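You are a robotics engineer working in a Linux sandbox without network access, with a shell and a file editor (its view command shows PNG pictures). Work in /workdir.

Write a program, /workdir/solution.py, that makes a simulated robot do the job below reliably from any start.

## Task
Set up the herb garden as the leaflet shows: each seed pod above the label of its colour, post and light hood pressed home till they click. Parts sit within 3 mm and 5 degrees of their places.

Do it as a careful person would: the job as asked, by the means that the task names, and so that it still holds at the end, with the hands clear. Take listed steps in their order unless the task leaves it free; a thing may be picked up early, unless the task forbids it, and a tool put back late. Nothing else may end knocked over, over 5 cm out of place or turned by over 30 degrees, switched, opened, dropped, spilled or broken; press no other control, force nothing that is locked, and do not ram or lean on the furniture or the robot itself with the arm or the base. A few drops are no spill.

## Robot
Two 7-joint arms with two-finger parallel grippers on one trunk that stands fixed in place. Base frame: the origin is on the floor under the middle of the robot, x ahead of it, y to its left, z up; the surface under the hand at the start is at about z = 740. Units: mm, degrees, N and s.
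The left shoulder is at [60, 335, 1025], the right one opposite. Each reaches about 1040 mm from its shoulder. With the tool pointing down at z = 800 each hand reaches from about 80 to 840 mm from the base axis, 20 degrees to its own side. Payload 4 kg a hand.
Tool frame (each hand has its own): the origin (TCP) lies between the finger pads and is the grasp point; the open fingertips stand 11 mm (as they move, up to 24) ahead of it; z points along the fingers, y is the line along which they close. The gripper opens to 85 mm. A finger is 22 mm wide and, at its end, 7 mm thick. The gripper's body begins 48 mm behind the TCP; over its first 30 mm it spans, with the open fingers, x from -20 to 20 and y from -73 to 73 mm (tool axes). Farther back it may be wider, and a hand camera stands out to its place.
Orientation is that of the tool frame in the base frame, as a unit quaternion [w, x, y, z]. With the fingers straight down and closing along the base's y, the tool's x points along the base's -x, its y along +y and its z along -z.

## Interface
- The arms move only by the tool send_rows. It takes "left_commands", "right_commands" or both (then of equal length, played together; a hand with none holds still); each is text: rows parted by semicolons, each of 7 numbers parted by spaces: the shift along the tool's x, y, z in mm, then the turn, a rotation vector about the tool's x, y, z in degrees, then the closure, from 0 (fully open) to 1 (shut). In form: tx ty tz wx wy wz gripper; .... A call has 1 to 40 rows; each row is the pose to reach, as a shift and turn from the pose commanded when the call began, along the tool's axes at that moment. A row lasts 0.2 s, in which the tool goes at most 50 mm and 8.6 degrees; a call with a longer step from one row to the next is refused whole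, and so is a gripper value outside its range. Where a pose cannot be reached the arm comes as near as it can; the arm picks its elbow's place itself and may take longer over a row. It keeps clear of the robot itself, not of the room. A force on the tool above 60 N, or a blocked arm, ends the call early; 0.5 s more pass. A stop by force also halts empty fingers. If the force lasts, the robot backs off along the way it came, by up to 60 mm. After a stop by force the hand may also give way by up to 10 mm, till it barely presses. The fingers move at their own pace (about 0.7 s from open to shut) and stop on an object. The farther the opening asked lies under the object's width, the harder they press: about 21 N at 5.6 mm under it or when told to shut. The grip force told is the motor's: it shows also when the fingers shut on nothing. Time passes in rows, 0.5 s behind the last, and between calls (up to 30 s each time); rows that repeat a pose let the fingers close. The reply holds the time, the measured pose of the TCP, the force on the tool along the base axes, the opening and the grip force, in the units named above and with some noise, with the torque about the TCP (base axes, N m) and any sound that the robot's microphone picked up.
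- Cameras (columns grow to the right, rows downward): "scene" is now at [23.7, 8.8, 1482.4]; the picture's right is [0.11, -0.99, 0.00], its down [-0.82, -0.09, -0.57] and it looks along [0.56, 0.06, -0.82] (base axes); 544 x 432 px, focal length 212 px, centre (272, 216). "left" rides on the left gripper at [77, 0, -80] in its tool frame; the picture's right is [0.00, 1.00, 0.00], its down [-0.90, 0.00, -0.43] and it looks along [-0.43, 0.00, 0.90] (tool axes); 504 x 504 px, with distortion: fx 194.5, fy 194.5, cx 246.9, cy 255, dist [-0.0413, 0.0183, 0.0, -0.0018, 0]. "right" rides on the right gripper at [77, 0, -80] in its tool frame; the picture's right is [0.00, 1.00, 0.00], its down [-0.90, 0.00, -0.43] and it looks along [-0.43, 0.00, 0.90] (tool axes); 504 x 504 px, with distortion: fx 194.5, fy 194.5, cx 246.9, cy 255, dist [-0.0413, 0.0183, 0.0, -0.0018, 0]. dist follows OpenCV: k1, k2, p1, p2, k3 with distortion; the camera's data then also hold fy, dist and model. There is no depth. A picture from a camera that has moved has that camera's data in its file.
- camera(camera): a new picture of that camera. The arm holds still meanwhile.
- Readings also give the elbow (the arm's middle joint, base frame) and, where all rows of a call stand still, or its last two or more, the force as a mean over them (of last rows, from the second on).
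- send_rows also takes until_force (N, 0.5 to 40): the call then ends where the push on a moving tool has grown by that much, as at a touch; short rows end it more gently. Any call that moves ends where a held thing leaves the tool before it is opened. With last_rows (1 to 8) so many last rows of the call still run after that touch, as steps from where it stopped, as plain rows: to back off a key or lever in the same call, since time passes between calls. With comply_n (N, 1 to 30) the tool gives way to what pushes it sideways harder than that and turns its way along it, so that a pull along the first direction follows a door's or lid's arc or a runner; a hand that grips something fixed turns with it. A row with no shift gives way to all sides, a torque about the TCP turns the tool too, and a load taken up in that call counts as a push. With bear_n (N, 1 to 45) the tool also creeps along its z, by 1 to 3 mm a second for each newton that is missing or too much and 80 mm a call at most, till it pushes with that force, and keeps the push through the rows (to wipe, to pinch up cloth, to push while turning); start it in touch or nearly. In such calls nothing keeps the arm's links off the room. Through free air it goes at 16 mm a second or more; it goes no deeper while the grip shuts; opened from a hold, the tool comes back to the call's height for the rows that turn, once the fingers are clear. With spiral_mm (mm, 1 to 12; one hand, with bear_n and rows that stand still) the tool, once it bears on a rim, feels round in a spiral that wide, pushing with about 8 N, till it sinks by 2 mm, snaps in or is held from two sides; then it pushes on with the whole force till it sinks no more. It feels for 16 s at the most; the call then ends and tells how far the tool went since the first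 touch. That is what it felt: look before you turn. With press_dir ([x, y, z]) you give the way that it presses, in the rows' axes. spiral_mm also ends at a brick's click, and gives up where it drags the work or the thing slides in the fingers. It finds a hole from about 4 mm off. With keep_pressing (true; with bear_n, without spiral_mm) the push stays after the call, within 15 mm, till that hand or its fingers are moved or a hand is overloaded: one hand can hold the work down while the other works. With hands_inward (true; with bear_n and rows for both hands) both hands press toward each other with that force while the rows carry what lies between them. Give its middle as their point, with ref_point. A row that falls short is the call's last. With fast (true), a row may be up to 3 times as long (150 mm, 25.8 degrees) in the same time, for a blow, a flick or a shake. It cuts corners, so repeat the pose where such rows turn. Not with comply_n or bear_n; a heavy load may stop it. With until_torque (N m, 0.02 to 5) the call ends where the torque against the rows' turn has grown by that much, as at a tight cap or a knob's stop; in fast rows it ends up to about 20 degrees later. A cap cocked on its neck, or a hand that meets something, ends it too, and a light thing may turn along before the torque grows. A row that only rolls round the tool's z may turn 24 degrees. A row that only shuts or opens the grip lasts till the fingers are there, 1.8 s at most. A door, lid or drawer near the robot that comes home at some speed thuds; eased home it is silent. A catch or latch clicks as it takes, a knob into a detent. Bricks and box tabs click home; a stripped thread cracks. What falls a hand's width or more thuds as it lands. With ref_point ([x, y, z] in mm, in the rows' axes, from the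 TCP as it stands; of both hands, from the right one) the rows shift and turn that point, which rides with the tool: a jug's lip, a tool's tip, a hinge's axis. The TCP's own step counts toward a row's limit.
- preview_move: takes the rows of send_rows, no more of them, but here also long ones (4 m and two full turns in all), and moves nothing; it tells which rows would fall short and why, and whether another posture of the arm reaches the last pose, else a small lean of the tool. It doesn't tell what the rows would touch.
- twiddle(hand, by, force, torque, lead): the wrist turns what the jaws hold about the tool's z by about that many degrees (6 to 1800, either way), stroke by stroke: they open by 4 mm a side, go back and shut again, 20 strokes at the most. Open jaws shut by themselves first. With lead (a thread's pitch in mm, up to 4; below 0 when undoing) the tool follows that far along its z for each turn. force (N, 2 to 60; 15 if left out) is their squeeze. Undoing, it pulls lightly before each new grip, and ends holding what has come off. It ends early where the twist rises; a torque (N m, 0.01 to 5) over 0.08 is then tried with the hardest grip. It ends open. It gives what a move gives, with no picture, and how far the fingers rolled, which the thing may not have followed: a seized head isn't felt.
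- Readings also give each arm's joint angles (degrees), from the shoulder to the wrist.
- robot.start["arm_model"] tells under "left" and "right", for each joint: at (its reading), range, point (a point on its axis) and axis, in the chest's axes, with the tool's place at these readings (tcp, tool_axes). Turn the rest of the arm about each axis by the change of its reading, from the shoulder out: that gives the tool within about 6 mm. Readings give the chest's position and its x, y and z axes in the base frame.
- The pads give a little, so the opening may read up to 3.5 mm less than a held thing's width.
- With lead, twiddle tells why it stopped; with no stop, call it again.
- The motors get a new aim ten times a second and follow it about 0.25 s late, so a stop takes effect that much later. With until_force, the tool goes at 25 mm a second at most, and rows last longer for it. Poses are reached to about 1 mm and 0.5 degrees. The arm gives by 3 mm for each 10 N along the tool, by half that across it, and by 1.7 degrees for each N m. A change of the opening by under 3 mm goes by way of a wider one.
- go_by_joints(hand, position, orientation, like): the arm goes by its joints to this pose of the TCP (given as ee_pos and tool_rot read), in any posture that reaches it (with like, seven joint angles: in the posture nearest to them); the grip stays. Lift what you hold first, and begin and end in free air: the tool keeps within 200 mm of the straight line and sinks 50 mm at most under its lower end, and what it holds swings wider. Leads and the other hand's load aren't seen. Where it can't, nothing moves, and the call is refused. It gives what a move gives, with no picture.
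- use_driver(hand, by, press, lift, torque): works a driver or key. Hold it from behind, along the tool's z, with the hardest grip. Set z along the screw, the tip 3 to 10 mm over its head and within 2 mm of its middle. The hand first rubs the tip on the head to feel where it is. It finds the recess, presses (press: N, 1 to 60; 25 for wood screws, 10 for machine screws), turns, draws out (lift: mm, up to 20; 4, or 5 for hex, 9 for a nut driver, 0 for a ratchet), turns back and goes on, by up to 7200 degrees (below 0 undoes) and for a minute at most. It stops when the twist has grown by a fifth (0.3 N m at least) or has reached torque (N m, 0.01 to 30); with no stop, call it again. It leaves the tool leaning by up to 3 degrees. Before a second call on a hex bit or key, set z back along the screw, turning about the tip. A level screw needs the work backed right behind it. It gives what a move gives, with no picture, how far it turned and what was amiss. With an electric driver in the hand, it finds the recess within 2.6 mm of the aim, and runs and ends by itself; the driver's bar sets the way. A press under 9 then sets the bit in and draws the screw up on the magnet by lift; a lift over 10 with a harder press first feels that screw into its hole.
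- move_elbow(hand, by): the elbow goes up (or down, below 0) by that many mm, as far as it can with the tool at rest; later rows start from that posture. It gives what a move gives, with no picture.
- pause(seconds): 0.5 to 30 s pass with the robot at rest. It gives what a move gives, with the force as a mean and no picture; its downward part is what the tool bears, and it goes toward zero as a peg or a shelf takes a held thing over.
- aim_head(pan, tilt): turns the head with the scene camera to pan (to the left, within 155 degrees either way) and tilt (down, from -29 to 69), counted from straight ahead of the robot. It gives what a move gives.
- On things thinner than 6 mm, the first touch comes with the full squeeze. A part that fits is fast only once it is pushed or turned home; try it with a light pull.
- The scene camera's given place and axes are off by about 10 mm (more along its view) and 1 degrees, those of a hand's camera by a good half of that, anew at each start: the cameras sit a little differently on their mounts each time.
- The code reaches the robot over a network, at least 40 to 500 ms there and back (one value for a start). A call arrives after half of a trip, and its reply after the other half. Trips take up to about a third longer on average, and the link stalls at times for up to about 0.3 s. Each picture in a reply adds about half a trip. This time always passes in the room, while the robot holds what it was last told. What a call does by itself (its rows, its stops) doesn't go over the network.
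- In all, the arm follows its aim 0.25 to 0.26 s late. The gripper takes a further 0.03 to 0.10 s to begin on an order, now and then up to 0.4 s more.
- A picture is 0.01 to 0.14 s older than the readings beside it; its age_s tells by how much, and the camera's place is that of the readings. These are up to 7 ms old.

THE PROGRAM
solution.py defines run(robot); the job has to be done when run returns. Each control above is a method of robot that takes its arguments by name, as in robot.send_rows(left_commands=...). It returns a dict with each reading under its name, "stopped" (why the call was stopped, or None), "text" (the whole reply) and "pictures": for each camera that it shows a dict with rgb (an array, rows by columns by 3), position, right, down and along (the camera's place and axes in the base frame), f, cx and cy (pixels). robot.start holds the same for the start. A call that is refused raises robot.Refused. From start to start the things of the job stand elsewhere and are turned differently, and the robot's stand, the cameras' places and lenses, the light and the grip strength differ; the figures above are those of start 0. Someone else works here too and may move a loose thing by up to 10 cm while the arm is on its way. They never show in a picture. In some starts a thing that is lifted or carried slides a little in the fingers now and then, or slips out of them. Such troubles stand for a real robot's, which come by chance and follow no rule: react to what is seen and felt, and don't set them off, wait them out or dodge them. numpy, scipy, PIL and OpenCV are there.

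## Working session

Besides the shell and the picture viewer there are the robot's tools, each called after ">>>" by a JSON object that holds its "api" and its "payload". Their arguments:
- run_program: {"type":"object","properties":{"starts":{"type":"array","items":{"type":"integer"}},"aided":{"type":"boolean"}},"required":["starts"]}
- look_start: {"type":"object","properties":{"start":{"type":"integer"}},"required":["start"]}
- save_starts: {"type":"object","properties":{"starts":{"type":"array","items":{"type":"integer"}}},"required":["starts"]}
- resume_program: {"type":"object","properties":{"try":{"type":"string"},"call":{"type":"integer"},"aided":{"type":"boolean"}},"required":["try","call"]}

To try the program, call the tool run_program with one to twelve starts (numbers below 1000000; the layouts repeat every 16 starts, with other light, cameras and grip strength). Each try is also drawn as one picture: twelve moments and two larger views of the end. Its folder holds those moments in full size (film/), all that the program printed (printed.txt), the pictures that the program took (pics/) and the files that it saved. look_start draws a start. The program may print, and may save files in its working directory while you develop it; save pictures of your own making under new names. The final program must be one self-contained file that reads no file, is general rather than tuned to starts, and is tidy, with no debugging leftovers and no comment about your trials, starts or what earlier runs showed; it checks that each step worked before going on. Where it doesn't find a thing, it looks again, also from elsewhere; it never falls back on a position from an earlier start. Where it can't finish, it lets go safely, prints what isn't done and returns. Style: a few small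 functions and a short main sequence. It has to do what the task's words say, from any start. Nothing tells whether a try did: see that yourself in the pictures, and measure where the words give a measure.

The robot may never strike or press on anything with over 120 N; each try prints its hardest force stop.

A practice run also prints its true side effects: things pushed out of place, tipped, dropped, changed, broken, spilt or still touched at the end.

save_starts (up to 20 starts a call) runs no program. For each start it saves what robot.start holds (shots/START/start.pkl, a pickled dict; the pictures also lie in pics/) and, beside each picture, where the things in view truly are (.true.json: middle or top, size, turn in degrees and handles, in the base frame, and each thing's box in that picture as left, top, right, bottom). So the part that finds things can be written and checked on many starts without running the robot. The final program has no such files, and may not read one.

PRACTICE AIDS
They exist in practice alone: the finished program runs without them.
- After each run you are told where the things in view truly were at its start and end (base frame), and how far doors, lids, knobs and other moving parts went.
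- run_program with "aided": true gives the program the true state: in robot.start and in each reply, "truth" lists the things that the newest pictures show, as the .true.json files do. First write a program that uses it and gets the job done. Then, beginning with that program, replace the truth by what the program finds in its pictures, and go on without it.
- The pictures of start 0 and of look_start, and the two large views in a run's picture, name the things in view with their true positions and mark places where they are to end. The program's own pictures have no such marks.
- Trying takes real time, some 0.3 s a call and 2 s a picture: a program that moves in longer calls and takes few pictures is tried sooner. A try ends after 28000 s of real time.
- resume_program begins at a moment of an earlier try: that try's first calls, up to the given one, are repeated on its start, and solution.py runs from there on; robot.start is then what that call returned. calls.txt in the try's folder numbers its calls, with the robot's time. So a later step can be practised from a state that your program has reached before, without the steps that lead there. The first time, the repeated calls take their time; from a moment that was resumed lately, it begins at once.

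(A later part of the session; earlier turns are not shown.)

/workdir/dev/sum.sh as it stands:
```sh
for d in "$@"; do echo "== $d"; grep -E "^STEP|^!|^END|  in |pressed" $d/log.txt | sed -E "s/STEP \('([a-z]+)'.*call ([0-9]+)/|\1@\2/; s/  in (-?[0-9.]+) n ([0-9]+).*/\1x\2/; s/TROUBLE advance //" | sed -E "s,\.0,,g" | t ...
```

>>> {"api": "run_program", "payload": {"starts": [80,81,82,83,84,85,86,87,88,89,90,91], "aided": true}}

```text
start 80: the program ran to its end; ended at 696 s after 292 calls; force stops 0; side effects: none; picture: runs/019_start80/film.png
truly, at the start (base frame, mm): herb garden tank middle [566.0, 19.0, 775.0], turned -83.0 degrees; planting deck middle [723.0, 0.0, 755.0], turned -90.0 degrees; net pot middle [606.0, 248.0, 759.0], turned 130.0 degrees; green seed pod middle [716.0, 294.0, 763.0], turned -85.0 degrees; sprouting dome middle [366.0, -112.0, 758.0], turned 14.0 degrees; net pot middle [358.0, 117.0, 759.0], turned 19.0 degrees; blue seed pod middle [756.0, 238.0, 763.0], turned -105.0 degrees; sprouting dome middle [594.0, -346.0, 758.0], turned -40.0 degrees; net pot middle [411.0, 230.0, 759.0], turned -99.0 degrees; red seed pod middle [661.0, 321.0, 763.0], turned 111.0 degrees; sprouting dome middle [445.0, -265.0, 758.0], turned 16.0 degrees; net pot middle [432.0, 62.0, 759.0], turned -163.0 degrees; yellow seed pod middle [486.0, 231.0, 763.0], turned -112.0 degrees; sprouting dome middle [818.0, -247.0, 758.0], turned -49.0 degrees; lamp post middle [662.0, -238.0, 831.0], turned -112.0 degrees; grow light hood middle [623.0, 449.0, 752.0], turned 16.0 degrees
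truly, at the end (base frame, mm): herb garden tank middle [566.0, 19.0, 775.0], turned -83.0 degrees; planting deck middle [548.0, 16.0, 819.0], turned -83.0 degrees; net pot middle [553.0, -32.0, 806.0], turned 122.0 degrees; green seed pod middle [534.0, 126.0, 814.0], turned -109.0 degrees; sprouting dome middle [533.0, 126.0, 836.0], turned 8.0 degrees; net pot middle [542.0, 62.0, 806.0], turned 9.0 degrees; blue seed pod middle [543.0, 62.0, 814.0], turned -154.0 degrees; sprouting dome middle [554.0, -33.0, 836.0], turned -3.0 degrees; net pot middle [561.0, -95.0, 806.0], turned -122.0 degrees; red seed pod middle [554.0, -32.0, 814.0], turned 93.0 degrees; sprouting dome middle [541.0, 62.0, 836.0], turned 42.0 degrees; net pot middle [533.0, 126.0, 806.0], turned -171.0 degrees; yellow seed pod middle [561.0, -94.0, 814.0], turned -87.0 degrees; sprouting dome middle [562.0, -95.0, 836.0], turned 4.0 degrees; lamp post middle [615.0, 25.0, 855.0], turned -83.0 degrees; grow light hood middle [578.0, 20.0, 936.0], turned -83.0 degrees

start 81: the program ran to its end; ended at 806 s after 371 calls; force stops 0; side effects: none; picture: runs/019_start81/film.png
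truly, at the start (base frame, mm): herb garden tank middle [466.0, 40.0, 775.0], turned -1.0 degrees; planting deck middle [773.0, 50.0, 755.0], turned -90.0 degrees; net pot middle [837.0, 417.0, 759.0], turned -178.0 degrees; green seed pod middle [952.0, 389.0, 763.0], turned 78.0 degrees; sprouting dome middle [616.0, -79.0, 758.0], turned 171.0 degrees; net pot middle [640.0, 274.0, 759.0], turned 63.0 degrees; blue seed pod middle [589.0, 156.0, 763.0], turned -5.0 degrees; sprouting dome middle [399.0, -220.0, 758.0], turned -71.0 degrees; net pot middle [487.0, 258.0, 759.0], turned 88.0 degrees; red seed pod middle [742.0, 326.0, 763.0], turned 162.0 degrees; sprouting dome middle [515.0, -77.0, 758.0], turned -151.0 degrees; net pot middle [660.0, 378.0, 759.0], turned -80.0 degrees; yellow seed pod middle [661.0, 132.0, 763.0], turned -11.0 degrees; sprouting dome middle [567.0, -238.0, 758.0], turned 153.0 degrees; lamp post middle [688.0, -159.0, 831.0], turned -82.0 degrees; grow light hood middle [656.0, 491.0, 752.0], turned 5.0 degrees
truly, at the end (base frame, mm): herb garden tank middle [468.0, 39.0, 775.0], turned -1.0 degrees; planting deck middle [468.0, 20.0, 819.0], turned 179.0 degrees; green seed pod middle [357.0, 21.0, 814.0], turned -58.0 degrees; net pot middle [357.0, 22.0, 806.0], turned 68.0 degrees; sprouting dome middle [357.0, 22.0, 836.0], turned -91.0 degrees; lamp post middle [468.0, 89.0, 855.0], turned -1.0 degrees; grow light hood middle [468.0, 52.0, 936.0], turned -1.0 degrees; pan support middle [618.0, -435.0, 765.0], turned 80.0 degrees; large burner crown middle [583.0, -565.0, 750.0], turned -55.0 degrees

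start 82: the program ran to its end; ended at 771 s after 299 calls; force stops 0; side effects: none; picture: runs/019_start82/film.png
truly, at the start (base frame, mm): herb garden tank middle [403.0, -12.0, 775.0], turned -20.0 degrees; planting deck middle [723.0, 0.0, 755.0], turned -90.0 degrees; net pot middle [562.0, 155.0, 759.0], turned -65.0 degrees; green seed pod middle [622.0, 206.0, 763.0], turned -109.0 degrees; sprouting dome middle [719.0, -355.0, 758.0], turned 119.0 degrees; net pot middle [777.0, 295.0, 759.0], turned 70.0 degrees; blue seed pod middle [699.0, 212.0, 763.0], turned 135.0 degrees; sprouting dome middle [518.0, -172.0, 758.0], turned 11.0 degrees; net pot middle [415.0, 146.0, 759.0], turned -177.0 degrees; red seed pod middle [696.0, 267.0, 763.0], turned 74.0 degrees; sprouting dome middle [482.0, -287.0, 758.0], turned -50.0 degrees; net pot middle [579.0, 277.0, 759.0], turned -62.0 degrees; yellow seed pod middle [362.0, 266.0, 763.0], turned -53.0 degrees; sprouting dome middle [601.0, -300.0, 758.0], turned -72.0 degrees; lamp post middle [695.0, -203.0, 831.0], turned -97.0 degrees; grow light hood middle [562.0, 496.0, 752.0], turned 37.0 degrees
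truly, at the end (base frame, mm): herb garden tank middle [404.0, -13.0, 775.0], turned -20.0 degrees; planting deck middle [397.0, -30.0, 819.0], turned -20.0 degrees; net pot middle [354.0, -14.0, 806.0], turned -85.0 degrees; green seed pod middle [292.0, 9.0, 814.0], turned -115.0 degrees; net pot middle [501.0, -69.0, 806.0], turned 66.0 degrees; blue seed pod middle [354.0, -14.0, 814.0], turned 142.0 degrees; sprouting dome middle [292.0, 9.0, 836.0], turned 51.0 degrees; net pot middle [292.0, 9.0, 806.0], turned 177.0 degrees; sprouting dome middle [353.0, -14.0, 836.0], turned -45.0 degrees; net pot middle [441.0, -46.0, 806.0], turned -70.0 degrees; sprouting dome middle [441.0, -47.0, 836.0], turned -61.0 degrees; lamp post middle [421.0, 34.0, 855.0], turned -20.0 degrees; grow light hood middle [408.0, -1.0, 936.0], turned -20.0 degrees; pan support middle [568.0, -485.0, 765.0], turned 80.0 degrees; large burner crown middle [533.0, -615.0, 750.0], turned -55.0 degrees

start 83: the program ran to its end; ended at 618 s after 286 calls; force stops 0; side effects: none; picture: runs/019_start83/film.png
truly, at the start (base frame, mm): herb garden tank middle [416.0, 145.0, 775.0], turned 6.0 degrees; planting deck middle [661.0, -3.0, 755.0], turned -97.0 degrees; net pot middle [584.0, 363.0, 759.0], turned 156.0 degrees; green seed pod middle [744.0, 303.0, 763.0], turned 42.0 degrees; sprouting dome middle [774.0, -214.0, 758.0], turned -25.0 degrees; net pot middle [367.0, 352.0, 759.0], turned 152.0 degrees; blue seed pod middle [822.0, 355.0, 763.0], turned -115.0 degrees; sprouting dome middle [571.0, -201.0, 758.0], turned 172.0 degrees; net pot middle [429.0, 280.0, 759.0], turned 59.0 degrees; red seed pod middle [734.0, 413.0, 763.0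], turned -104.0 degrees; sprouting dome middle [533.0, 0.0, 758.0], turned 132.0 degrees; net pot middle [733.0, 226.0, 759.0], turned 159.0 degrees; yellow seed pod middle [556.0, 426.0, 763.0], turned 138.0 degrees; sprouting dome middle [500.0, -211.0, 758.0], turned -104.0 degrees; lamp post middle [693.0, -215.0, 831.0], turned -97.0 degrees; grow light hood middle [795.0, 549.0, 752.0], turned -23.0 degrees
truly, at the end (base frame, mm): herb garden tank middle [417.0, 142.0, 775.0], turned 6.0 degrees; planting deck middle [419.0, 124.0, 819.0], turned -174.0 degrees; net pot middle [466.0, 128.0, 806.0], turned 161.0 degrees; green seed pod middle [307.0, 113.0, 814.0], turned -43.0 degrees; sprouting dome middle [529.0, 135.0, 836.0], turned -48.0 degrees; net pot middle [373.0, 119.0, 806.0], turned 145.0 degrees; sprouting dome middle [466.0, 128.0, 836.0], turned -177.0 degrees; net pot middle [308.0, 113.0, 806.0], turned 71.0 degrees; sprouting dome middle [308.0, 114.0, 836.0], turned 135.0 degrees; net pot middle [530.0, 135.0, 806.0], turned 155.0 degrees; sprouting dome middle [372.0, 119.0, 836.0], turned -89.0 degrees; lamp post middle [412.0, 192.0, 855.0], turned 6.0 degrees; grow light hood middle [415.0, 155.0, 936.0], turned 5.0 degrees; pan support middle [568.0, -385.0, 765.0], turned 80.0 degrees; large burner crown middle [533.0, -515.0, 750.0], turned -55.0 degrees; small burner cover middle [623.0, -515.0, 747.0], turned 90.0 degrees

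start 84: the program ran to its end; ended at 605 s after 296 calls; force stops 0; side effects: none; picture: runs/019_start84/film.png
truly, at the start (base frame, mm): herb garden tank middle [430.0, 30.0, 775.0], turned -68.0 degrees; planting deck middle [718.0, 0.0, 755.0], turned -89.0 degrees; net pot middle [639.0, 251.0, 759.0], turned 27.0 degrees; green seed pod middle [723.0, 258.0, 763.0], turned -142.0 degrees; sprouting dome middle [483.0, -332.0, 758.0], turned 31.0 degrees; net pot middle [841.0, 288.0, 759.0], turned 71.0 degrees; blue seed pod middle [704.0, 311.0, 763.0], turned 53.0 degrees; sprouting dome middle [557.0, -212.0, 758.0], turned -86.0 degrees; net pot middle [520.0, 273.0, 759.0], turned 43.0 degrees; red seed pod middle [618.0, 9.0, 763.0], turned 45.0 degrees; sprouting dome middle [454.0, -206.0, 758.0], turned 143.0 degrees; net pot middle [425.0, 240.0, 759.0], turned 53.0 degrees; yellow seed pod middle [766.0, 348.0, 763.0], turned 71.0 degrees; sprouting dome middle [709.0, -307.0, 758.0], turned -166.0 degrees; lamp post middle [683.0, -221.0, 831.0], turned -113.0 degrees; grow light hood middle [572.0, 466.0, 752.0], turned -32.0 degrees
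truly, at the end (base frame, mm): herb garden tank middle [430.0, 30.0, 775.0], turned -68.0 degrees; planting deck middle [413.0, 22.0, 819.0], turned -68.0 degrees; net pot middle [431.0, -21.0, 806.0], turned 22.0 degrees; green seed pod middle [371.0, 126.0, 814.0], turned -169.0 degrees; sprouting dome middle [431.0, -21.0, 836.0], turned 68.0 degrees; net pot middle [455.0, -81.0, 806.0], turned 27.0 degrees; blue seed pod middle [395.0, 65.0, 814.0], turned 27.0 degrees; sprouting dome middle [395.0, 65.0, 836.0], turned -62.0 degrees; net pot middle [395.0, 65.0, 806.0], turned 32.0 degrees; red seed pod middle [431.0, -21.0, 814.0], turned 40.0 degrees; sprouting dome middle [372.0, 126.0, 836.0], turned 165.0 degrees; net pot middle [372.0, 126.0, 806.0], turned 37.0 degrees; yellow seed pod middle [454.0, -80.0, 814.0], turned 34.0 degrees; sprouting dome middle [455.0, -80.0, 836.0], turned -160.0 degrees; lamp post middle [476.0, 49.0, 855.0], turned -68.0 degrees; grow light hood middle [441.0, 34.0, 936.0], turned -68.0 degrees

start 85: the program ran to its end; ended at 619 s after 272 calls; force stops 0; side effects: none; picture: runs/019_start85/film.png
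truly, at the start (base frame, mm): herb garden tank middle [573.0, -5.0, 775.0], turned -89.0 degrees; planting deck middle [723.0, 0.0, 755.0], turned -90.0 degrees; net pot middle [444.0, 106.0, 759.0], turned 19.0 degrees; green seed pod middle [543.0, 222.0, 763.0], turned 124.0 degrees; sprouting dome middle [408.0, -158.0, 758.0], turned -111.0 degrees; net pot middle [365.0, 208.0, 759.0], turned -3.0 degrees; blue seed pod middle [657.0, 213.0, 763.0], turned -52.0 degrees; net pot middle [418.0, 35.0, 759.0], turned 61.0 degrees; red seed pod middle [841.0, 251.0, 763.0], turned 109.0 degrees; sprouting dome middle [396.0, -33.0, 758.0], turned -13.0 degrees; net pot middle [719.0, 287.0, 759.0], turned -94.0 degrees; yellow seed pod middle [740.0, 193.0, 763.0], turned 174.0 degrees; sprouting dome middle [467.0, -253.0, 758.0], turned 50.0 degrees; lamp post middle [693.0, -227.0, 831.0], turned -109.0 degrees; grow light hood middle [682.0, 479.0, 752.0], turned 29.0 degrees; post block middle [693.0, -227.0, 758.0], turned -109.0 degrees
truly, at the end (base frame, mm): herb garden tank middle [577.0, -5.0, 775.0], turned -88.0 degrees; planting deck middle [559.0, -5.0, 819.0], turned -88.0 degrees; net pot middle [557.0, 41.0, 806.0], turned -22.0 degrees; green seed pod middle [554.0, 106.0, 814.0], turned 109.0 degrees; sprouting dome middle [556.0, 41.0, 836.0], turned -97.0 degrees; net pot middle [560.0, -53.0, 806.0], turned -1.0 degrees; blue seed pod middle [557.0, 41.0, 814.0], turned -77.0 degrees; sprouting dome middle [563.0, -116.0, 836.0], turned 42.0 degrees; net pot middle [555.0, 107.0, 806.0], turned 84.0 degrees; red seed pod middle [560.0, -53.0, 814.0], turned 49.0 degrees; sprouting dome middle [555.0, 106.0, 836.0], turned -21.0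 degrees; net pot middle [563.0, -117.0, 806.0], turned -119.0 degrees; yellow seed pod middle [563.0, -117.0, 814.0], turned 84.0 degrees; sprouting dome middle [560.0, -53.0, 836.0], turned 71.0 degrees; lamp post middle [626.0, -3.0, 855.0], turned -88.0 degrees; grow light hood middle [589.0, -4.0, 936.0], turned -88.0 degrees

start 86: the program ran to its end; ended at 617 s after 299 calls; force stops 0; side effects: none; picture: runs/019_start86/film.png
truly, at the start (base frame, mm): herb garden tank middle [568.0, -21.0, 775.0], turned -91.0 degrees; planting deck middle [735.0, 79.0, 755.0], turned -90.0 degrees; net pot middle [807.0, 295.0, 759.0], turned -162.0 degrees; green seed pod middle [552.0, 270.0, 763.0], turned 138.0 degrees; sprouting dome middle [814.0, -330.0, 758.0], turned 118.0 degrees; net pot middle [452.0, 149.0, 759.0], turned -82.0 degrees; blue seed pod middle [551.0, 191.0, 763.0], turned 5.0 degrees; sprouting dome middle [451.0, -197.0, 758.0], turned -177.0 degrees; net pot middle [441.0, 43.0, 759.0], turned -149.0 degrees; red seed pod middle [650.0, 224.0, 763.0], turned 16.0 degrees; sprouting dome middle [393.0, -331.0, 758.0], turned 31.0 degrees; net pot middle [611.0, 353.0, 759.0], turned 64.0 degrees; yellow seed pod middle [681.0, 306.0, 763.0], turned 83.0 degrees; sprouting dome middle [429.0, -110.0, 758.0], turned 128.0 degrees; lamp post middle [654.0, -233.0, 831.0], turned -74.0 degrees; grow light hood middle [603.0, 471.0, 752.0], turned 9.0 degrees
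truly, at the end (base frame, mm): herb garden tank middle [570.0, -21.0, 775.0], turned -91.0 degrees; planting deck middle [552.0, -21.0, 819.0], turned -91.0 degrees; net pot middle [550.0, -132.0, 806.0], turned 138.0 degrees; green seed pod middle [554.0, 92.0, 814.0], turned 108.0 degrees; sprouting dome middle [550.0, -132.0, 836.0], turned 162.0 degrees; net pot middle [552.0, 26.0, 806.0], turned -99.0 degrees; blue seed pod middle [552.0, 27.0, 814.0], turned 5.0 degrees; sprouting dome middle [552.0, 26.0, 836.0], turned -119.0 degrees; net pot middle [554.0, 91.0, 806.0], turned -151.0 degrees; red seed pod middle [552.0, -67.0, 814.0], turned -4.0 degrees; sprouting dome middle [551.0, -68.0, 836.0], turned 49.0 degrees; net pot middle [551.0, -67.0, 806.0], turned 53.0 degrees; yellow seed pod middle [549.0, -132.0, 814.0], turned 51.0 degrees; sprouting dome middle [554.0, 91.0, 836.0], turned 67.0 degrees; lamp post middle [620.0, -21.0, 855.0], turned -91.0 degrees; grow light hood middle [583.0, -21.0, 936.0], turned -91.0 degrees

start 87: the program ran to its end; ended at 591 s after 305 calls; force stops 0; side effects: none; picture: runs/019_start87/film.png
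truly, at the start (base frame, mm): herb garden tank middle [566.0, -50.0, 775.0], turned -90.0 degrees; planting deck middle [710.0, -41.0, 755.0], turned -89.0 degrees; net pot middle [449.0, 131.0, 759.0], turned 169.0 degrees; green seed pod middle [667.0, 168.0, 763.0], turned -52.0 degrees; sprouting dome middle [440.0, -179.0, 758.0], turned -130.0 degrees; net pot middle [742.0, 223.0, 759.0], turned -104.0 degrees; blue seed pod middle [665.0, 281.0, 763.0], turned 116.0 degrees; sprouting dome middle [416.0, -43.0, 758.0], turned -171.0 degrees; net pot middle [388.0, 26.0, 759.0], turned 77.0 degrees; red seed pod middle [759.0, 295.0, 763.0], turned -178.0 degrees; sprouting dome middle [649.0, -341.0, 758.0], turned -145.0 degrees; net pot middle [413.0, 226.0, 759.0], turned -125.0 degrees; yellow seed pod middle [565.0, 282.0, 763.0], turned -27.0 degrees; sprouting dome middle [421.0, -308.0, 758.0], turned 2.0 degrees; lamp post middle [779.0, -306.0, 831.0], turned -77.0 degrees; grow light hood middle [637.0, 400.0, 752.0], turned -8.0 degrees
truly, at the end (base frame, mm): herb garden tank middle [570.0, -51.0, 775.0], turned -90.0 degrees; planting deck middle [553.0, -51.0, 819.0], turned -90.0 degrees; net pot middle [553.0, -4.0, 806.0], turned 156.0 degrees; green seed pod middle [553.0, 60.0, 814.0], turned -69.0 degrees; sprouting dome middle [553.0, -4.0, 836.0], turned -177.0 degrees; net pot middle [553.0, -163.0, 806.0], turned 179.0 degrees; blue seed pod middle [554.0, -4.0, 814.0], turned 86.0 degrees; sprouting dome middle [552.0, 60.0, 836.0], turned -170.0 degrees; net pot middle [553.0, 61.0, 806.0], turned 77.0 degrees; red seed pod middle [552.0, -98.0, 814.0], turned 178.0 degrees; sprouting dome middle [552.0, -164.0, 836.0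], turned -119.0 degrees; net pot middle [552.0, -98.0, 806.0], turned -120.0 degrees; yellow seed pod middle [553.0, -163.0, 814.0], turned -47.0 degrees; sprouting dome middle [552.0, -99.0, 836.0], turned 15.0 degrees; lamp post middle [620.0, -50.0, 855.0], turned -90.0 degrees; grow light hood middle [583.0, -51.0, 936.0], turned -90.0 degrees

start 88: the program ran to its end; ended at 646 s after 308 calls; force stops 0; side effects: none; picture: runs/019_start88/film.png
truly, at the start (base frame, mm): herb garden tank middle [512.0, 18.0, 775.0], turned 172.0 degrees; planting deck middle [768.0, -25.0, 755.0], turned -86.0 degrees; net pot middle [531.0, 259.0, 759.0], turned 173.0 degrees; green seed pod middle [725.0, 306.0, 763.0], turned 18.0 degrees; sprouting dome middle [549.0, -364.0, 758.0], turned 135.0 degrees; net pot middle [579.0, 194.0, 759.0], turned 153.0 degrees; blue seed pod middle [796.0, 164.0, 763.0], turned -81.0 degrees; sprouting dome middle [810.0, -274.0, 758.0], turned 2.0 degrees; net pot middle [660.0, 193.0, 759.0], turned -173.0 degrees; red seed pod middle [781.0, 311.0, 763.0], turned -47.0 degrees; sprouting dome middle [508.0, -138.0, 758.0], turned -168.0 degrees; net pot middle [662.0, 325.0, 759.0], turned 83.0 degrees; yellow seed pod middle [424.0, 258.0, 763.0], turned 123.0 degrees; sprouting dome middle [591.0, -180.0, 758.0], turned 48.0 degrees; lamp post middle [684.0, -262.0, 831.0], turned -65.0 degrees; grow light hood middle [685.0, 476.0, 752.0], turned 167.0 degrees
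truly, at the end (base frame, mm): herb garden tank middle [515.0, 18.0, 775.0], turned 172.0 degrees; planting deck middle [518.0, 36.0, 819.0], turned -8.0 degrees; net pot middle [471.0, 42.0, 806.0], turned 162.0 degrees; green seed pod middle [629.0, 21.0, 814.0], turned 11.0 degrees; sprouting dome middle [471.0, 42.0, 836.0], turned 143.0 degrees; net pot middle [628.0, 21.0, 806.0], turned 158.0 degrees; blue seed pod middle [564.0, 29.0, 814.0], turned -103.0 degrees; sprouting dome middle [407.0, 52.0, 836.0], turned 10.0 degrees; net pot middle [564.0, 30.0, 806.0], turned -180.0 degrees; red seed pod middle [471.0, 42.0, 814.0], turned -44.0 degrees; sprouting dome middle [628.0, 21.0, 836.0], turned -149.0 degrees; net pot middle [408.0, 52.0, 806.0], turned 73.0 degrees; yellow seed pod middle [407.0, 52.0, 814.0], turned 129.0 degrees; sprouting dome middle [563.0, 30.0, 836.0], turned 54.0 degrees; lamp post middle [508.0, -31.0, 855.0], turned 172.0 degrees; grow light hood middle [513.0, 6.0, 936.0], turned 172.0 degrees

start 89: the program ran to its end; ended at 879 s after 355 calls; force stops 0; side effects: none; picture: runs/019_start89/film.png
truly, at the start (base frame, mm): herb garden tank middle [566.0, 0.0, 775.0], turned -90.0 degrees; planting deck middle [717.0, 26.0, 755.0], turned 87.0 degrees; net pot middle [741.0, 285.0, 759.0], turned 115.0 degrees; green seed pod middle [544.0, 239.0, 763.0], turned -69.0 degrees; sprouting dome middle [713.0, -204.0, 758.0], turned 148.0 degrees; net pot middle [668.0, 301.0, 759.0], turned -115.0 degrees; blue seed pod middle [802.0, 241.0, 763.0], turned 41.0 degrees; sprouting dome middle [497.0, -261.0, 758.0], turned -29.0 degrees; net pot middle [426.0, 204.0, 759.0], turned 100.0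 degrees; red seed pod middle [400.0, 273.0, 763.0], turned -79.0 degrees; sprouting dome middle [359.0, -17.0, 758.0], turned 128.0 degrees; net pot middle [386.0, 367.0, 759.0], turned 16.0 degrees; yellow seed pod middle [659.0, 230.0, 763.0], turned -163.0 degrees; sprouting dome middle [686.0, -317.0, 758.0], turned -143.0 degrees; lamp post middle [579.0, -313.0, 831.0], turned -89.0 degrees; grow light hood middle [643.0, 446.0, 752.0], turned -20.0 degrees
truly, at the end (base frame, mm): herb garden tank middle [569.0, 0.0, 775.0], turned -90.0 degrees; planting deck middle [551.0, 1.0, 819.0], turned 90.0 degrees; net pot middle [551.0, -47.0, 806.0], turned 104.0 degrees; green seed pod middle [551.0, 112.0, 814.0], turned -85.0 degrees; sprouting dome middle [551.0, 48.0, 836.0], turned 146.0 degrees; net pot middle [551.0, 48.0, 806.0], turned -112.0 degrees; blue seed pod middle [551.0, 47.0, 814.0], turned 41.0 degrees; sprouting dome middle [551.0, -46.0, 836.0], turned 16.0 degrees; net pot middle [551.0, 113.0, 806.0], turned 98.0 degrees; red seed pod middle [552.0, -47.0, 814.0], turned -54.0 degrees; sprouting dome middle [550.0, 112.0, 836.0], turned 125.0 degrees; net pot middle [551.0, -111.0, 806.0], turned 31.0 degrees; yellow seed pod middle [551.0, -111.0, 814.0], turned 168.0 degrees; sprouting dome middle [551.0, -110.0, 836.0], turned -115.0 degrees; lamp post middle [619.0, 0.0, 855.0], turned -90.0 degrees; grow light hood middle [582.0, 0.0, 936.0], turned -90.0 degrees

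start 90: the program ran to its end; ended at 584 s after 278 calls; force stops 0; side effects: none; picture: runs/019_start90/film.png
truly, at the start (base frame, mm): herb garden tank middle [486.0, 14.0, 775.0], turned -132.0 degrees; planting deck middle [711.0, 10.0, 755.0], turned -91.0 degrees; net pot middle [509.0, 252.0, 759.0], turned 101.0 degrees; green seed pod middle [649.0, 210.0, 763.0], turned 26.0 degrees; sprouting dome middle [718.0, -305.0, 758.0], turned 60.0 degrees; net pot middle [359.0, 276.0, 759.0], turned -38.0 degrees; blue seed pod middle [386.0, 212.0, 763.0], turned 44.0 degrees; sprouting dome middle [564.0, -249.0, 758.0], turned -72.0 degrees; net pot middle [725.0, 224.0, 759.0], turned -176.0 degrees; red seed pod middle [665.0, 279.0, 763.0], turned -164.0 degrees; sprouting dome middle [452.0, -227.0, 758.0], turned 126.0 degrees; net pot middle [572.0, 210.0, 759.0], turned 167.0 degrees; yellow seed pod middle [805.0, 358.0, 763.0], turned -174.0 degrees; sprouting dome middle [568.0, -365.0, 758.0], turned 14.0 degrees; lamp post middle [686.0, -215.0, 831.0], turned -66.0 degrees; grow light hood middle [571.0, 452.0, 752.0], turned 48.0 degrees
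truly, at the end (base frame, mm): herb garden tank middle [491.0, 14.0, 775.0], turned -132.0 degrees; planting deck middle [477.0, 27.0, 819.0], turned -132.0 degrees; net pot middle [509.0, 61.0, 806.0], turned 116.0 degrees; green seed pod middle [552.0, 109.0, 814.0], turned 45.0 degrees; sprouting dome middle [403.0, -56.0, 836.0], turned 49.0 degrees; net pot middle [446.0, -9.0, 806.0], turned -40.0 degrees; blue seed pod middle [509.0, 61.0, 814.0], turned 60.0 degrees; sprouting dome middle [508.0, 61.0, 836.0], turned -69.0 degrees; net pot middle [403.0, -57.0, 806.0], turned 155.0 degrees; red seed pod middle [446.0, -9.0, 814.0], turned -159.0 degrees; sprouting dome middle [552.0, 109.0, 836.0], turned 102.0 degrees; net pot middle [552.0, 109.0, 806.0], turned -161.0 degrees; yellow seed pod middle [403.0, -56.0, 814.0], turned 99.0 degrees; sprouting dome middle [445.0, -9.0, 836.0], turned 3.0 degrees; lamp post middle [528.0, -19.0, 855.0], turned -132.0 degrees; grow light hood middle [500.0, 6.0, 936.0], turned -132.0 degrees

start 91: the program ran to its end; ended at 1025 s after 466 calls; force stops 0; side effects: none; picture: runs/019_start91/film.png
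truly, at the start (base frame, mm): herb garden tank middle [625.0, 34.0, 775.0], turned -89.0 degrees; planting deck middle [765.0, 26.0, 755.0], turned -89.0 degrees; net pot middle [446.0, 174.0, 759.0], turned -94.0 degrees; green seed pod middle [869.0, 387.0, 763.0], turned 136.0 degrees; sprouting dome middle [688.0, -218.0, 758.0], turned 102.0 degrees; net pot middle [617.0, 339.0, 759.0], turned -66.0 degrees; blue seed pod middle [771.0, 351.0, 763.0], turned -90.0 degrees; sprouting dome middle [480.0, -120.0, 758.0], turned -41.0 degrees; net pot middle [769.0, 291.0, 759.0], turned 87.0 degrees; red seed pod middle [397.0, 396.0, 763.0], turned 34.0 degrees; sprouting dome middle [465.0, 1.0, 758.0], turned 134.0 degrees; net pot middle [461.0, 80.0, 759.0], turned 109.0 degrees; yellow seed pod middle [504.0, 305.0, 763.0], turned -106.0 degrees; sprouting dome middle [392.0, -259.0, 758.0], turned 102.0 degrees; lamp post middle [770.0, -245.0, 831.0], turned -69.0 degrees; grow light hood middle [558.0, 543.0, 752.0], turned -14.0 degrees
truly, at the end (base frame, mm): herb garden tank middle [733.0, -261.0, 775.0], turned -68.0 degrees; planting deck middle [715.0, -268.0, 819.0], turned -68.0 degrees; green seed pod middle [673.0, -164.0, 814.0], turned 109.0 degrees; net pot middle [756.0, -372.0, 806.0], turned -77.0 degrees; blue seed pod middle [697.0, -223.0, 814.0], turned -117.0 degrees; sprouting dome middle [698.0, -224.0, 836.0], turned -38.0 degrees; net pot middle [732.0, -312.0, 806.0], turned 67.0 degrees; red seed pod middle [732.0, -313.0, 814.0], turned 70.0 degrees; sprouting dome middle [673.0, -165.0, 836.0], turned 145.0 degrees; net pot middle [674.0, -164.0, 806.0], turned 127.0 degrees; sprouting dome middle [756.0, -372.0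, 836.0], turned 150.0 degrees; lamp post middle [779.0, -243.0, 855.0], turned -69.0 degrees; grow light hood middle [559.0, 544.0, 752.0], turned -14.0 degrees; pan support middle [618.0, -435.0, 765.0], turned 80.0 degrees; large burner crown middle [583.0, -565.0, 750.0], turned -55.0 degrees
Not done: hood
Because the tries for this step are used up
```

```bash
cd /workdir; sh dev/sum.sh runs/019* | sed -E 's/\|(pot|green|blue|red|yellow|dome)@[0-9]+ -?[0-9.]+x1 /./g' | cut -c1-700; grep -B4 -A8 "insert.*heard" runs/019_start91/spy.txt | head -16 | cut -c1-210
```

```text
== runs/019_start80
|deck@20 -0.2x1 ......|red@137 ! the red is not where it was call 141 ......|post@258 0.1x1   pressed 0.1 True |hood@273 0.3x1   pressed 0.3 True END 292 695.5 cpu 78 
== runs/019_start81
|deck@20 ! the deck does not go in call 70 |deck@96 ! the deck is not where it was call 103 |deck@124 0.6x1 ............|post@337 -0x1   pressed -0 True |hood@352 0.2x1   pressed 0.2 True END 371 806 cpu 153 
== runs/019_start82
|deck@23 0.3x1 ............|post@237 ! it slipped out of the fingers call 245 |post@265 0.2x1   pressed 0.2 True |hood@280 0.3x1   pressed 0.3 True END 299 771.1 cpu 62 
== runs/019_start83
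|deck@20 -0.2x1 ...|pot@87 8x4 ........|post@242 -0x1   pressed -0 True |hood@257 0x4   pressed 0 True END 286 618.2 cpu 43 
== runs/019_start84
|deck@23 0.2x1 .|pot@61 ! the pot is not where it was call 65 ...........|post@262 0.3x1   pressed 0.3 True |hood@277 -0.2x1   pressed -0.2 True END 296 605.4 cpu 108 
== runs/019_start85
|deck@20 0x1 ............|post@232 0.1x1   pressed 0.1 True |hood@247 0.2x3   pressed 0.2 True END 272 619 cpu 41 
== runs/019_start86
|deck@20 0x1 ........|dome@167 ! the dome is not where it was call 171 ....|post@258 0.3x1   pressed 0.3 True |hood@273 -0.1x3   pressed -0.1 True END 299 616.5 cpu 72 
== runs/019_start87
|deck@20 -0.4x1 ........|dome@169 ! it slipped out of the fingers call 178 ....|post@265 0.1x1   pressed 0.1 True |hood@280 0.1x3   pressed 0.1 True END 305 590.8 cpu 70 
== runs/019_start88
|deck@20 ! it slipped out of the fingers call 33 |deck@53 -0.2x2 ............|post@271 -0.1x2   pressed -0.1 True |hood@289 0.2x1   pressed 0.2 True END 308 645.9 cpu 97 
== runs/019_start89
|deck@20 -0.1x1 ..|pot@73 7x2 |pot@92 8.6x4 .|blue@133 ! it slipped out of the fingers call 142 .|red@178 ! the red is not where it was call 184 ......|post@301 ! aside post 89 None call 301 ! the post can't be gripped where it is call 301 |post@321 0.1x1   pressed 0.1 True |hood@336 -0.2x1   pressed -0.2 True END 355 878.7 cpu 157 
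== runs/019_start90
|deck@20 0.6x1 ...|pot@89 6.5x4 ........|post@243 0.4x1   pressed 0.4 True |hood@258 0.3x1   pressed 0.3 True END 278 583.5 cpu 39 
== runs/019_start91
|deck@20 0.8x1 ............|post@232 ! there is nothing under the post call 244 |hood@271 ! aside hood 0 0 call 271 |hood@284 ! aside hood 0 0 call 284 |hood@296 ! aside hood 0 0 call 296 |hood@308 ! aside hood 0 0 call 308 |hood@320 ! aside hood 0 0 call 320 |hood@332 ! aside hood 0 0 call 332 |hood@344 ! aside hood 0 0 call 344 |hood@356 ! aside hood 0 0 call 356 |hood@368 ! aside hood 0 0 call 368 |hood@380 ! aside hood 0 0 call 380 |hood@392 ! aside hood 0 0 call 392 |hood@404 ! aside hood 0 0 call 404 |hood@416 ! aside hood 0 0 call 416 |hood@428 ! aside hood 0 0 call 428 |hood@440 ! aside hood 0 0 call 440 |hood@452 ! aside hood 0 0 call 452 END 466 1025.3 cpu 59 
Not done: hood
Because the tries for this step are used up
237 send pick 514.6 right [762.8, -250.2, 913.5] w 38.4 F [0.0, 0.0, -0.2] [0, 50, -3, 58, -12, 57, 43]  
239 send grip 516.2 right [762.8, -250.3, 913.7] w 26.5 F [0.3, 0.5, 0.6] [0, 50, -3, 58, -12, 57, 43]  
240 send carry 522.5 right [666.3, 36.5, 1013.6] w 26.5 F [-0.6, -0.9, -1.1] [39, 44, 13, 51, -5, 66, -11]  
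242 send insert 524.3 right [665.7, 36.1, 986.2] w 26.5 F [0.6, 0.1, -0.7] [39, 44, 13, 55, -5, 62, -11]  
244 send insert 531.9 right [665.9, 36.7, 937.8] w 26.6 F [-3.3, -3.0, 11.7] [39, 46, 13, 61, -5, 54, -12]  ['heard: snap']
245 send carry 538.0 right [764.1, -249.7, 951.9] w 26.6 F [0.4, 1.0, -3.0] [1, 49, -2, 52, -11, 64, 41]  
246 send set_down 539.5 right [762.4, -250.9, 944.9] w 26.9 F [0.0, -0.5, -6.8] [0, 49, -2, 54, -11, 63, 42] stopped in row 4 (right hand): the force on the tool changed by as muc 
247 send open 540.7 right [762.5, -250.4, 946.9] w 38.7 F [0.6, -0.1, -0.8] [0, 48, -3, 54, -12, 63, 42]  
248 send let_go 542.3 right [762.0, -251.2, 1002.5] w 38.7 F [0.1, 0.3, -0.3] [0, 47, -2, 46, -11, 72, 40]  
249 send open 543.7 right [762.0, -251.1, 1002.6] w 85.1 F [-1.0, 0.1, 0.2] [0, 47, -2, 46, -11, 72, 40]  
250 go_b by_joints 547.0 right [504.3, -59.5, 1010.5] w 85.1 F [0.7, -0.3, -0.4] [32, 23, 1, 84, 1, 62, -7]  
252 go_b by_joints 551.9 right [585.1, -149.8, 1009.7] w 85.1 F [-1.3, 0.1, 0.4] [27, 31, 1, 72, 14, 72, -75]  
254 go_b by_joints 555.4 right [625.2, -290.0, 1010.1] w 85.1 F [-0.6, -0.4, -0.1] [9, 25, 0, 85, 12, 53, -35]  
```

```bash
cd /workdir; sed -n 5,22p runs/019_start81/log.txt | cut -c1-150; grep -E "^ *(2[0-9]|[3-6][0-9]) send" runs/019_start81/spy.txt | grep -E "stopped|grip" | cut -c1-90 | head -14; for s in 80 82 83 84 85 86 87 88 89 90 91; do awk '/^STEP \(.pot/{exit} /find_garden_again tank|held|aim_at/{printf "%s | ", substr($0,index($0,"err")+4)}' runs/019_start$s/log.txt | cut -c1-170; echo; done
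```

```text
STEP ('deck', 0, 0) call 20
    23 find_garden_again tank [0.82] d [ 1.4 -0.3 -0. ] 0.1 err [ 1.5 -1.6 -0.   0.3  0. ]
  plan 1.07 left [773.  49.] [-15.  20.] [-106.   20.] w 22
    27 shift deck [0.91] d [-0.2  0.2 -0. ] 0.1 err [ 0.1 -0.9  0.  -0.   0. ]
    29 shift deck [0.85] d [-0.4  0.1  0. ] -0.0 err [-0.3 -0.7  0.  -0.   0. ]
    31 shift deck [0.86] d [-0.6 -2.2  0. ] -0.1 err [ 0.1 -1.   0.1 -0.1  0. ]
    33 aim_at deck [0.2] d [ 0.4 -0.4 -2.4] -1.3 err [-0.1  0.2  1.7  1.9  2.5]
   held err [-0.6 -0.   4.1  3.2  0.1]
    35 aim_at deck [0.14] d [ 0.7 -0.5 -1.2] -1.3 err [ 0.6 -0.6  2.9  1.9  2.1]
   held err [-0.2 -0.6  4.1  3.2  0.1]
    38 aim_at deck [0.21] d [ 0.7 -0.7 -2.6] -1.4 err [ 0.  -0.4  2.   1.8  2.6]
   held err [-0.8 -0.4  4.6  3.2  0.1]
    41 aim_at deck [0.32] d [ 0.5 -0.6 -3.5] -1.9 err [-0.4  0.2  1.3  1.2  1.5]
   held err [-0.8  0.5  4.8  3.2  0.1]
    44 aim_at deck [0.26] d [ 1.1 -0.7 -3.2] -1.6 err [ 0.7 -0.2  1.   1.6  2.6]
   held err [-0.5 -0.1  4.3  3.2  0.1]
    47 aim_at deck [0.15] d [ 0.6 -0.7 -1.9] -1.0 err [ 0.1 -0.4  2.1  2.2  2. ]
   held err [-0.5 -0.2  4.1  3.2  0.1]
30 send grip 95.9 left [767.3, 48.9, 779.4] w 22.1 F [0.0, 0.0, 1.0] [23, 63, 1, 54, 2, 43
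36 send insert 106.1 left [470.4, 24.2, 854.0] w 21.8 F [0.4, -0.5, 0.1] [0, 44, -40, 95, 
39 send insert 109.5 left [469.7, 24.8, 853.9] w 21.8 F [-0.2, 0.2, 1.1] [0, 44, -41, 95, 
42 send insert 112.8 left [470.7, 25.8, 853.8] w 21.8 F [-0.3, 0.7, 0.0] [0, 44, -41, 95, 
45 send insert 116.2 left [468.7, 24.9, 853.8] w 21.8 F [-0.3, 0.3, -0.7] [0, 44, -41, 95,
48 send insert 119.4 left [470.6, 24.9, 853.8] w 21.8 F [-0.3, 0.6, -0.1] [0, 44, -41, 95,
51 send insert 122.9 left [468.6, 25.8, 854.0] w 21.8 F [0.4, -0.2, 0.4] [0, 44, -41, 95, 
54 send insert 126.4 left [469.6, 24.3, 853.8] w 21.8 F [0.0, 0.5, -0.1] [0, 44, -41, 95, 
57 send insert 129.9 left [469.0, 27.5, 853.8] w 21.8 F [0.0, 1.1, -0.1] [0, 44, -41, 95, 
60 send insert 133.4 left [469.5, 22.8, 853.8] w 21.8 F [0.7, -0.1, -1.1] [0, 44, -41, 95,
63 send insert 137.0 left [471.7, 27.3, 853.9] w 21.8 F [0.8, 0.5, 1.0] [0, 45, -41, 95, 1
66 send insert 140.6 left [468.2, 25.1, 853.9] w 21.8 F [-0.1, 0.0, -0.4] [0, 44, -41, 95,
69 send insert 144.0 left [470.9, 23.7, 853.9] w 21.8 F [0.1, -0.3, 0.1] [0, 45, -41, 95, 
[ 0.  -0.6 -0.   0.2  0. ] | [-0.6  0.6 -0.4  0.1  0.1] | [-0.2  0.5  0.4  0.   0.1] | [ 0.1  1.1 -0.   0.   0. ] | [0.4 1.3 0.2 0.  0.1] | 

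[ 0.4 -0.6 -0.  -0.1  0. ] | [-0.5 -0.5  0.1 -0.4  0.1] | [-1.   0.2 -0.  -0.5  0.1] | [-0.3  0.2  0.1 -0.5  0.1] | [-0.4  0.5  0.1 -0.5  0.1] | 

[ 2.1 -0.9 -0.  -0.1  0. ] | [ 1.  -0.6  0.3  0.1  0.4] | [-0.6 -0.6  0.4  0.   0.3] | [ 1.  -0.1 -0.1 -0.4  0.1] | [-0.9  0.4  0.  -0.5  0. ] | 

[ 0.2  0.7 -0.   0.4  0. ] | [ 0.3  1.1 -0.5  0.2  0.1] | [-0.   1.6 -0.1  0.1  0.1] | [ 0.2  1.3 -0.2  0.2  0.1] | [-0.1  2.2  0.   0.2  0.1] | 

[ 0.  -0.2 -0.   0.4  0. ] | [-0.  -1.1  0.4  0.4  0.1] | [ 0.1 -0.9  0.4  0.5  0.1] | [ 0.2 -0.8 -0.3  0.4  0.1] | [ 0.4 -0.7 -0.4  0.5  0.2] | 

[-0.1 -0.7 -0.  -0.1  0. ] | [ 1.  -2.1  0.4 -0.3  0.3] | [ 0.9 -1.7  0.  -0.2  0.2] | [ 0.9 -1.3  0.5 -0.3  0.1] | [ 0.7 -0.9  0.4 -0.2  0.2] | 

[-0.6 -1.1 -0.  -0.1  0. ] | [-0.9 -1.3 -0.2 -0.1  0.1] | [-0.5 -0.9  0.  -0.2  0.1] | [-0.7 -0.6 -0.  -0.1  0.1] | [-0.6 -0.4  0.1 -0.2  0.1] | 

[ 1.8  0.9 -0.  -0.2  0. ] | [ 1.5  1.2 -0.  -0.3  0. ] | [ 0.1  0.9 -0.3 -0.4  0.5] | [-1.2  1.6 -0.4 -0.4  0.1] | [ 0.5  1.2 -0.1 -0.2 -0.5] | [-1.1  1.9  0.2 -0.1 -0.4

[ 1.2 -0.7 -0.   0.   0. ] | [ 1.1 -0.2 -0.2 -0.1  0. ] | [ 1.6  0.6  3.7 -0.2  0.3] | [ 0.9  0.2 -0.3 -0.   0.2] | [ 1.2  0.8  4.  -0.1  0.3] | 

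[ 0.7 -1.  -0.  -0.3  0. ] | [ 0.9 -0.3  0.5 -0.1  0.2] | [ 0.6  0.3  0.2 -0.1  0.2] | [ 0.8 -0.9  0.3 -0.   0.2] | [ 0.6 -0.4 -0.2 -0.1  0.2] | 

[ 1.6 -0.9 -0.  -0.3  0. ] | [ 1.7 -0.7  0.8 -0.2  0.3] | [ 1.4 -0.6  0.5 -0.2  0. ] | [ 1.9 -0.5  0.7 -0.2 -0.7] | [ 1.9 -0.7  0.2 -0.1 -0.5] | 
```

```bash
cd /workdir; awk '/call 92$/,/^STEP \(.green/' runs/019_start89/log.txt | cut -c1-130 | head -22; grep -E "^ *(9[3-9]|1[01][0-9]) send" runs/019_start89/spy.txt | cut -c1-100 | head -14
```

```text
STEP ('pot', 112.0, 0) call 92
  plan 0.64 left [387. 368.] [ 45. -10.] [ 75. -10.] w 41
    96 is_as_thought pot [0.84] d [0.7 0.7 0. ] -0.0 err [2.1 1.4 0.5 0.  0. ]
    96 shift pot [0.84] d [-0. -0.  0.] -0.0 err [2.  1.4 0.5 0.  0. ]
    98 shift pot [0.86] d [-0.1 -0.3  0. ] 0.0 err [2.  1.2 0.5 0.  0. ]
    100 shift pot [0.82] d [ 0.7 -0.9  0. ] -0.0 err [ 1.6  0.2 -0.5  0.   0. ]
    102 aim_at pot [0.84] d [ 0.1 -0.2 -0.4] -0.0 err [ 0.9  0.6 -0.1  0.  -0.8]
    102 find_garden_again deck [0.88] d [ 0.7  0.6 -0. ] -0.0 err [ 1.7  1.3 -0.  -0.1  0. ]
    104 aim_at pot [0.81] d [ 0.4 -0.5  0.4] -0.0 err [ 1.1  0.  -2.   0.  -0.6]
    104 find_garden_again deck [0.87] d [ 0.1  0.3 -0. ] -0.0 err [ 1.9  1.7 -0.  -0.1  0. ]
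    107 aim_at pot [0.86] d [ 0.1 -0.4  0.7] -0.0 err [ 0.6  0.1 -1.6  0.  -0.8]
    107 find_garden_again deck [0.86] d [-0.1  0.9 -0. ] 0.0 err [ 1.7  1.6 -0.  -0.1  0. ]
    110 aim_at pot [0.86] d [ 0.4 -0.2  0.8] -0.0 err [ 1.4  0.2 -2.1  0.  -0.8]
    110 find_garden_again deck [0.86] d [ 0.3  0.3 -0. ] -0.0 err [ 2.1  1.  -0.  -0.1  0. ]
    113 aim_at pot [0.86] d [ 0.3 -0.3  0.9] -0.0 err [ 1.3  0.1 -1.1  0.  -0.8]
    113 find_garden_again deck [0.85] d [ 0.  0. -0.] 0.0 err [ 2.1  1.  -0.  -0.1  0. ]
  in 8.6 n 4 call 114
    117 find_garden_again deck [0.93] d [-0.3  0.1 -0. ] -0.1 err [ 1.8  1.  -0.  -0.2  0. ]
    117 shows_seated pot [0.89] d [0.7 1.  0.7] 0.0 err [2.2 2.2 0.7 0.  0.4]
STEP ('green', -112.0, 0) call 117
93 send rise 225.4 left [547.4, -46.3, 1011.4] w 53.7 F [-0.6, 0.2, -0.2] [37, 36, -3, 63, 3, 70, -1
95 send come_over 231.1 left [387.9, 370.0, 838.2] w 53.7 F [-0.4, 0.2, 0.7] [-11, 27, 1, 118, -8, 4
97 send pick 235.1 left [390.1, 369.9, 785.6] w 53.7 F [0.2, 0.0, 0.6] [-12, 34, 0, 120, -10, 35, -2
99 send grip 237.6 left [390.3, 370.0, 784.8] w 42.6 F [-0.6, 0.1, 1.0] [-12, 34, 0, 120, -10, 35, -
101 send carry 246.7 left [551.8, -110.1, 891.6] w 40.3 F [0.2, -0.8, -0.1] [40, 53, 7, 53, -16, 72,
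103 send insert 248.7 left [551.7, -108.4, 866.9] w 39.7 F [-1.3, -0.7, 0.0] [40, 54, 7, 55, -16, 68
105 send insert 252.8 left [550.7, -107.4, 854.1] w 39.7 F [-0.2, 0.3, 0.5] [40, 54, 7, 56, -16, 67,
106 send insert 254.0 left [551.6, -107.6, 865.0] w 39.7 F [0.7, -0.4, 1.3] [40, 54, 7, 55, -16, 69,
108 send insert 258.2 left [551.5, -107.5, 853.8] w 39.7 F [-0.4, 0.4, 0.3] [40, 55, 7, 56, -16, 67,
109 send insert 259.5 left [550.1, -107.6, 865.5] w 39.7 F [0.4, 0.0, -0.3] [40, 54, 7, 55, -16, 69,
111 send insert 263.4 left [550.8, -107.0, 853.9] w 39.7 F [0.5, -1.1, 0.6] [40, 54, 7, 56, -16, 67,
112 send insert 264.7 left [551.1, -105.6, 865.3] w 39.7 F [0.0, 0.1, -0.3] [40, 54, 8, 56, -16, 68,
114 send insert 271.1 left [550.8, -108.5, 839.0] w 39.7 F [0.4, -0.4, 0.3] [40, 55, 7, 57, -16, 65,
115 send open 272.4 left [550.4, -107.5, 839.0] w 54.8 F [0.2, 0.8, -0.2] [40, 55, 7, 58, -16, 65, -
```

```bash
cd /workdir; cat dev/t29.py; grep -E "^survey" runs/019_start89/log.txt | cut -c1-260
```

```text
from sv import *
arms,get=load_run('/workdir/runs/017_start64'); V=[get(k)[0] for k in (231,233,235,237,241,243,245,247)]
j=saved_job(32); j.arms=[arms['right'],arms['left']]; j.garden=pose(549,15,740,-83); j.placed=j.steps()[:9]
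t=time.time(); j.find_garden(V); j.find_loose(V); print(time.time()-t,j.garden[:2,3],[(p.name,p.middle,lean_of(p.T)) for p in j.loose],j.missing())
survey 20 ('green', 'blue', 'red', 'yellow') [548.9  -0.3] -90 [('deck', 718, 26, 745, 0), ('hood', 634, 418, 752, 0), ('post', 580, -314, 831, 0), ('green', 546, 239, 763, 0), ('blue', 803, 241, 763, 0), ('red', 401, 273, 763, 0), ('yellow', 660, 230, 764, 0)
survey 163 ('green', 'blue', 'red', 'yellow') [550.1   0.6] -90 [('hood', 634, 418, 752, 0), ('post', 580, -313, 831, 0), ('blue', 735, 203, 763, 0), ('red', 401, 273, 763, 0), ('yellow', 660, 230, 764, 0), ('dome', 687, -317, 758, 0), ('dome', 714, -204, 759,
survey 205 ('green', 'blue', 'red', 'yellow') [550.4   0.4] -90 [('hood', 634, 418, 752, 0), ('post', 806, 48, 750, 89), ('red', 478, 214, 764, 0), ('yellow', 660, 230, 763, 0), ('dome', 714, -204, 758, 0), ('dome', 361, -17, 758, 0), ('dome', 498, -261, 758, 
survey 321 ('green', 'blue', 'red', 'yellow') [550.2   0.5] -90 [('hood', 634, 418, 752, 0), ('post', 580, -313, 831, 0)] [[-0.8, -1.2, -0.5, -0.6, 0.0, -0.1], [-5.0, 1.3, -7.3, 0.4, -0.0, 0.1]]
```

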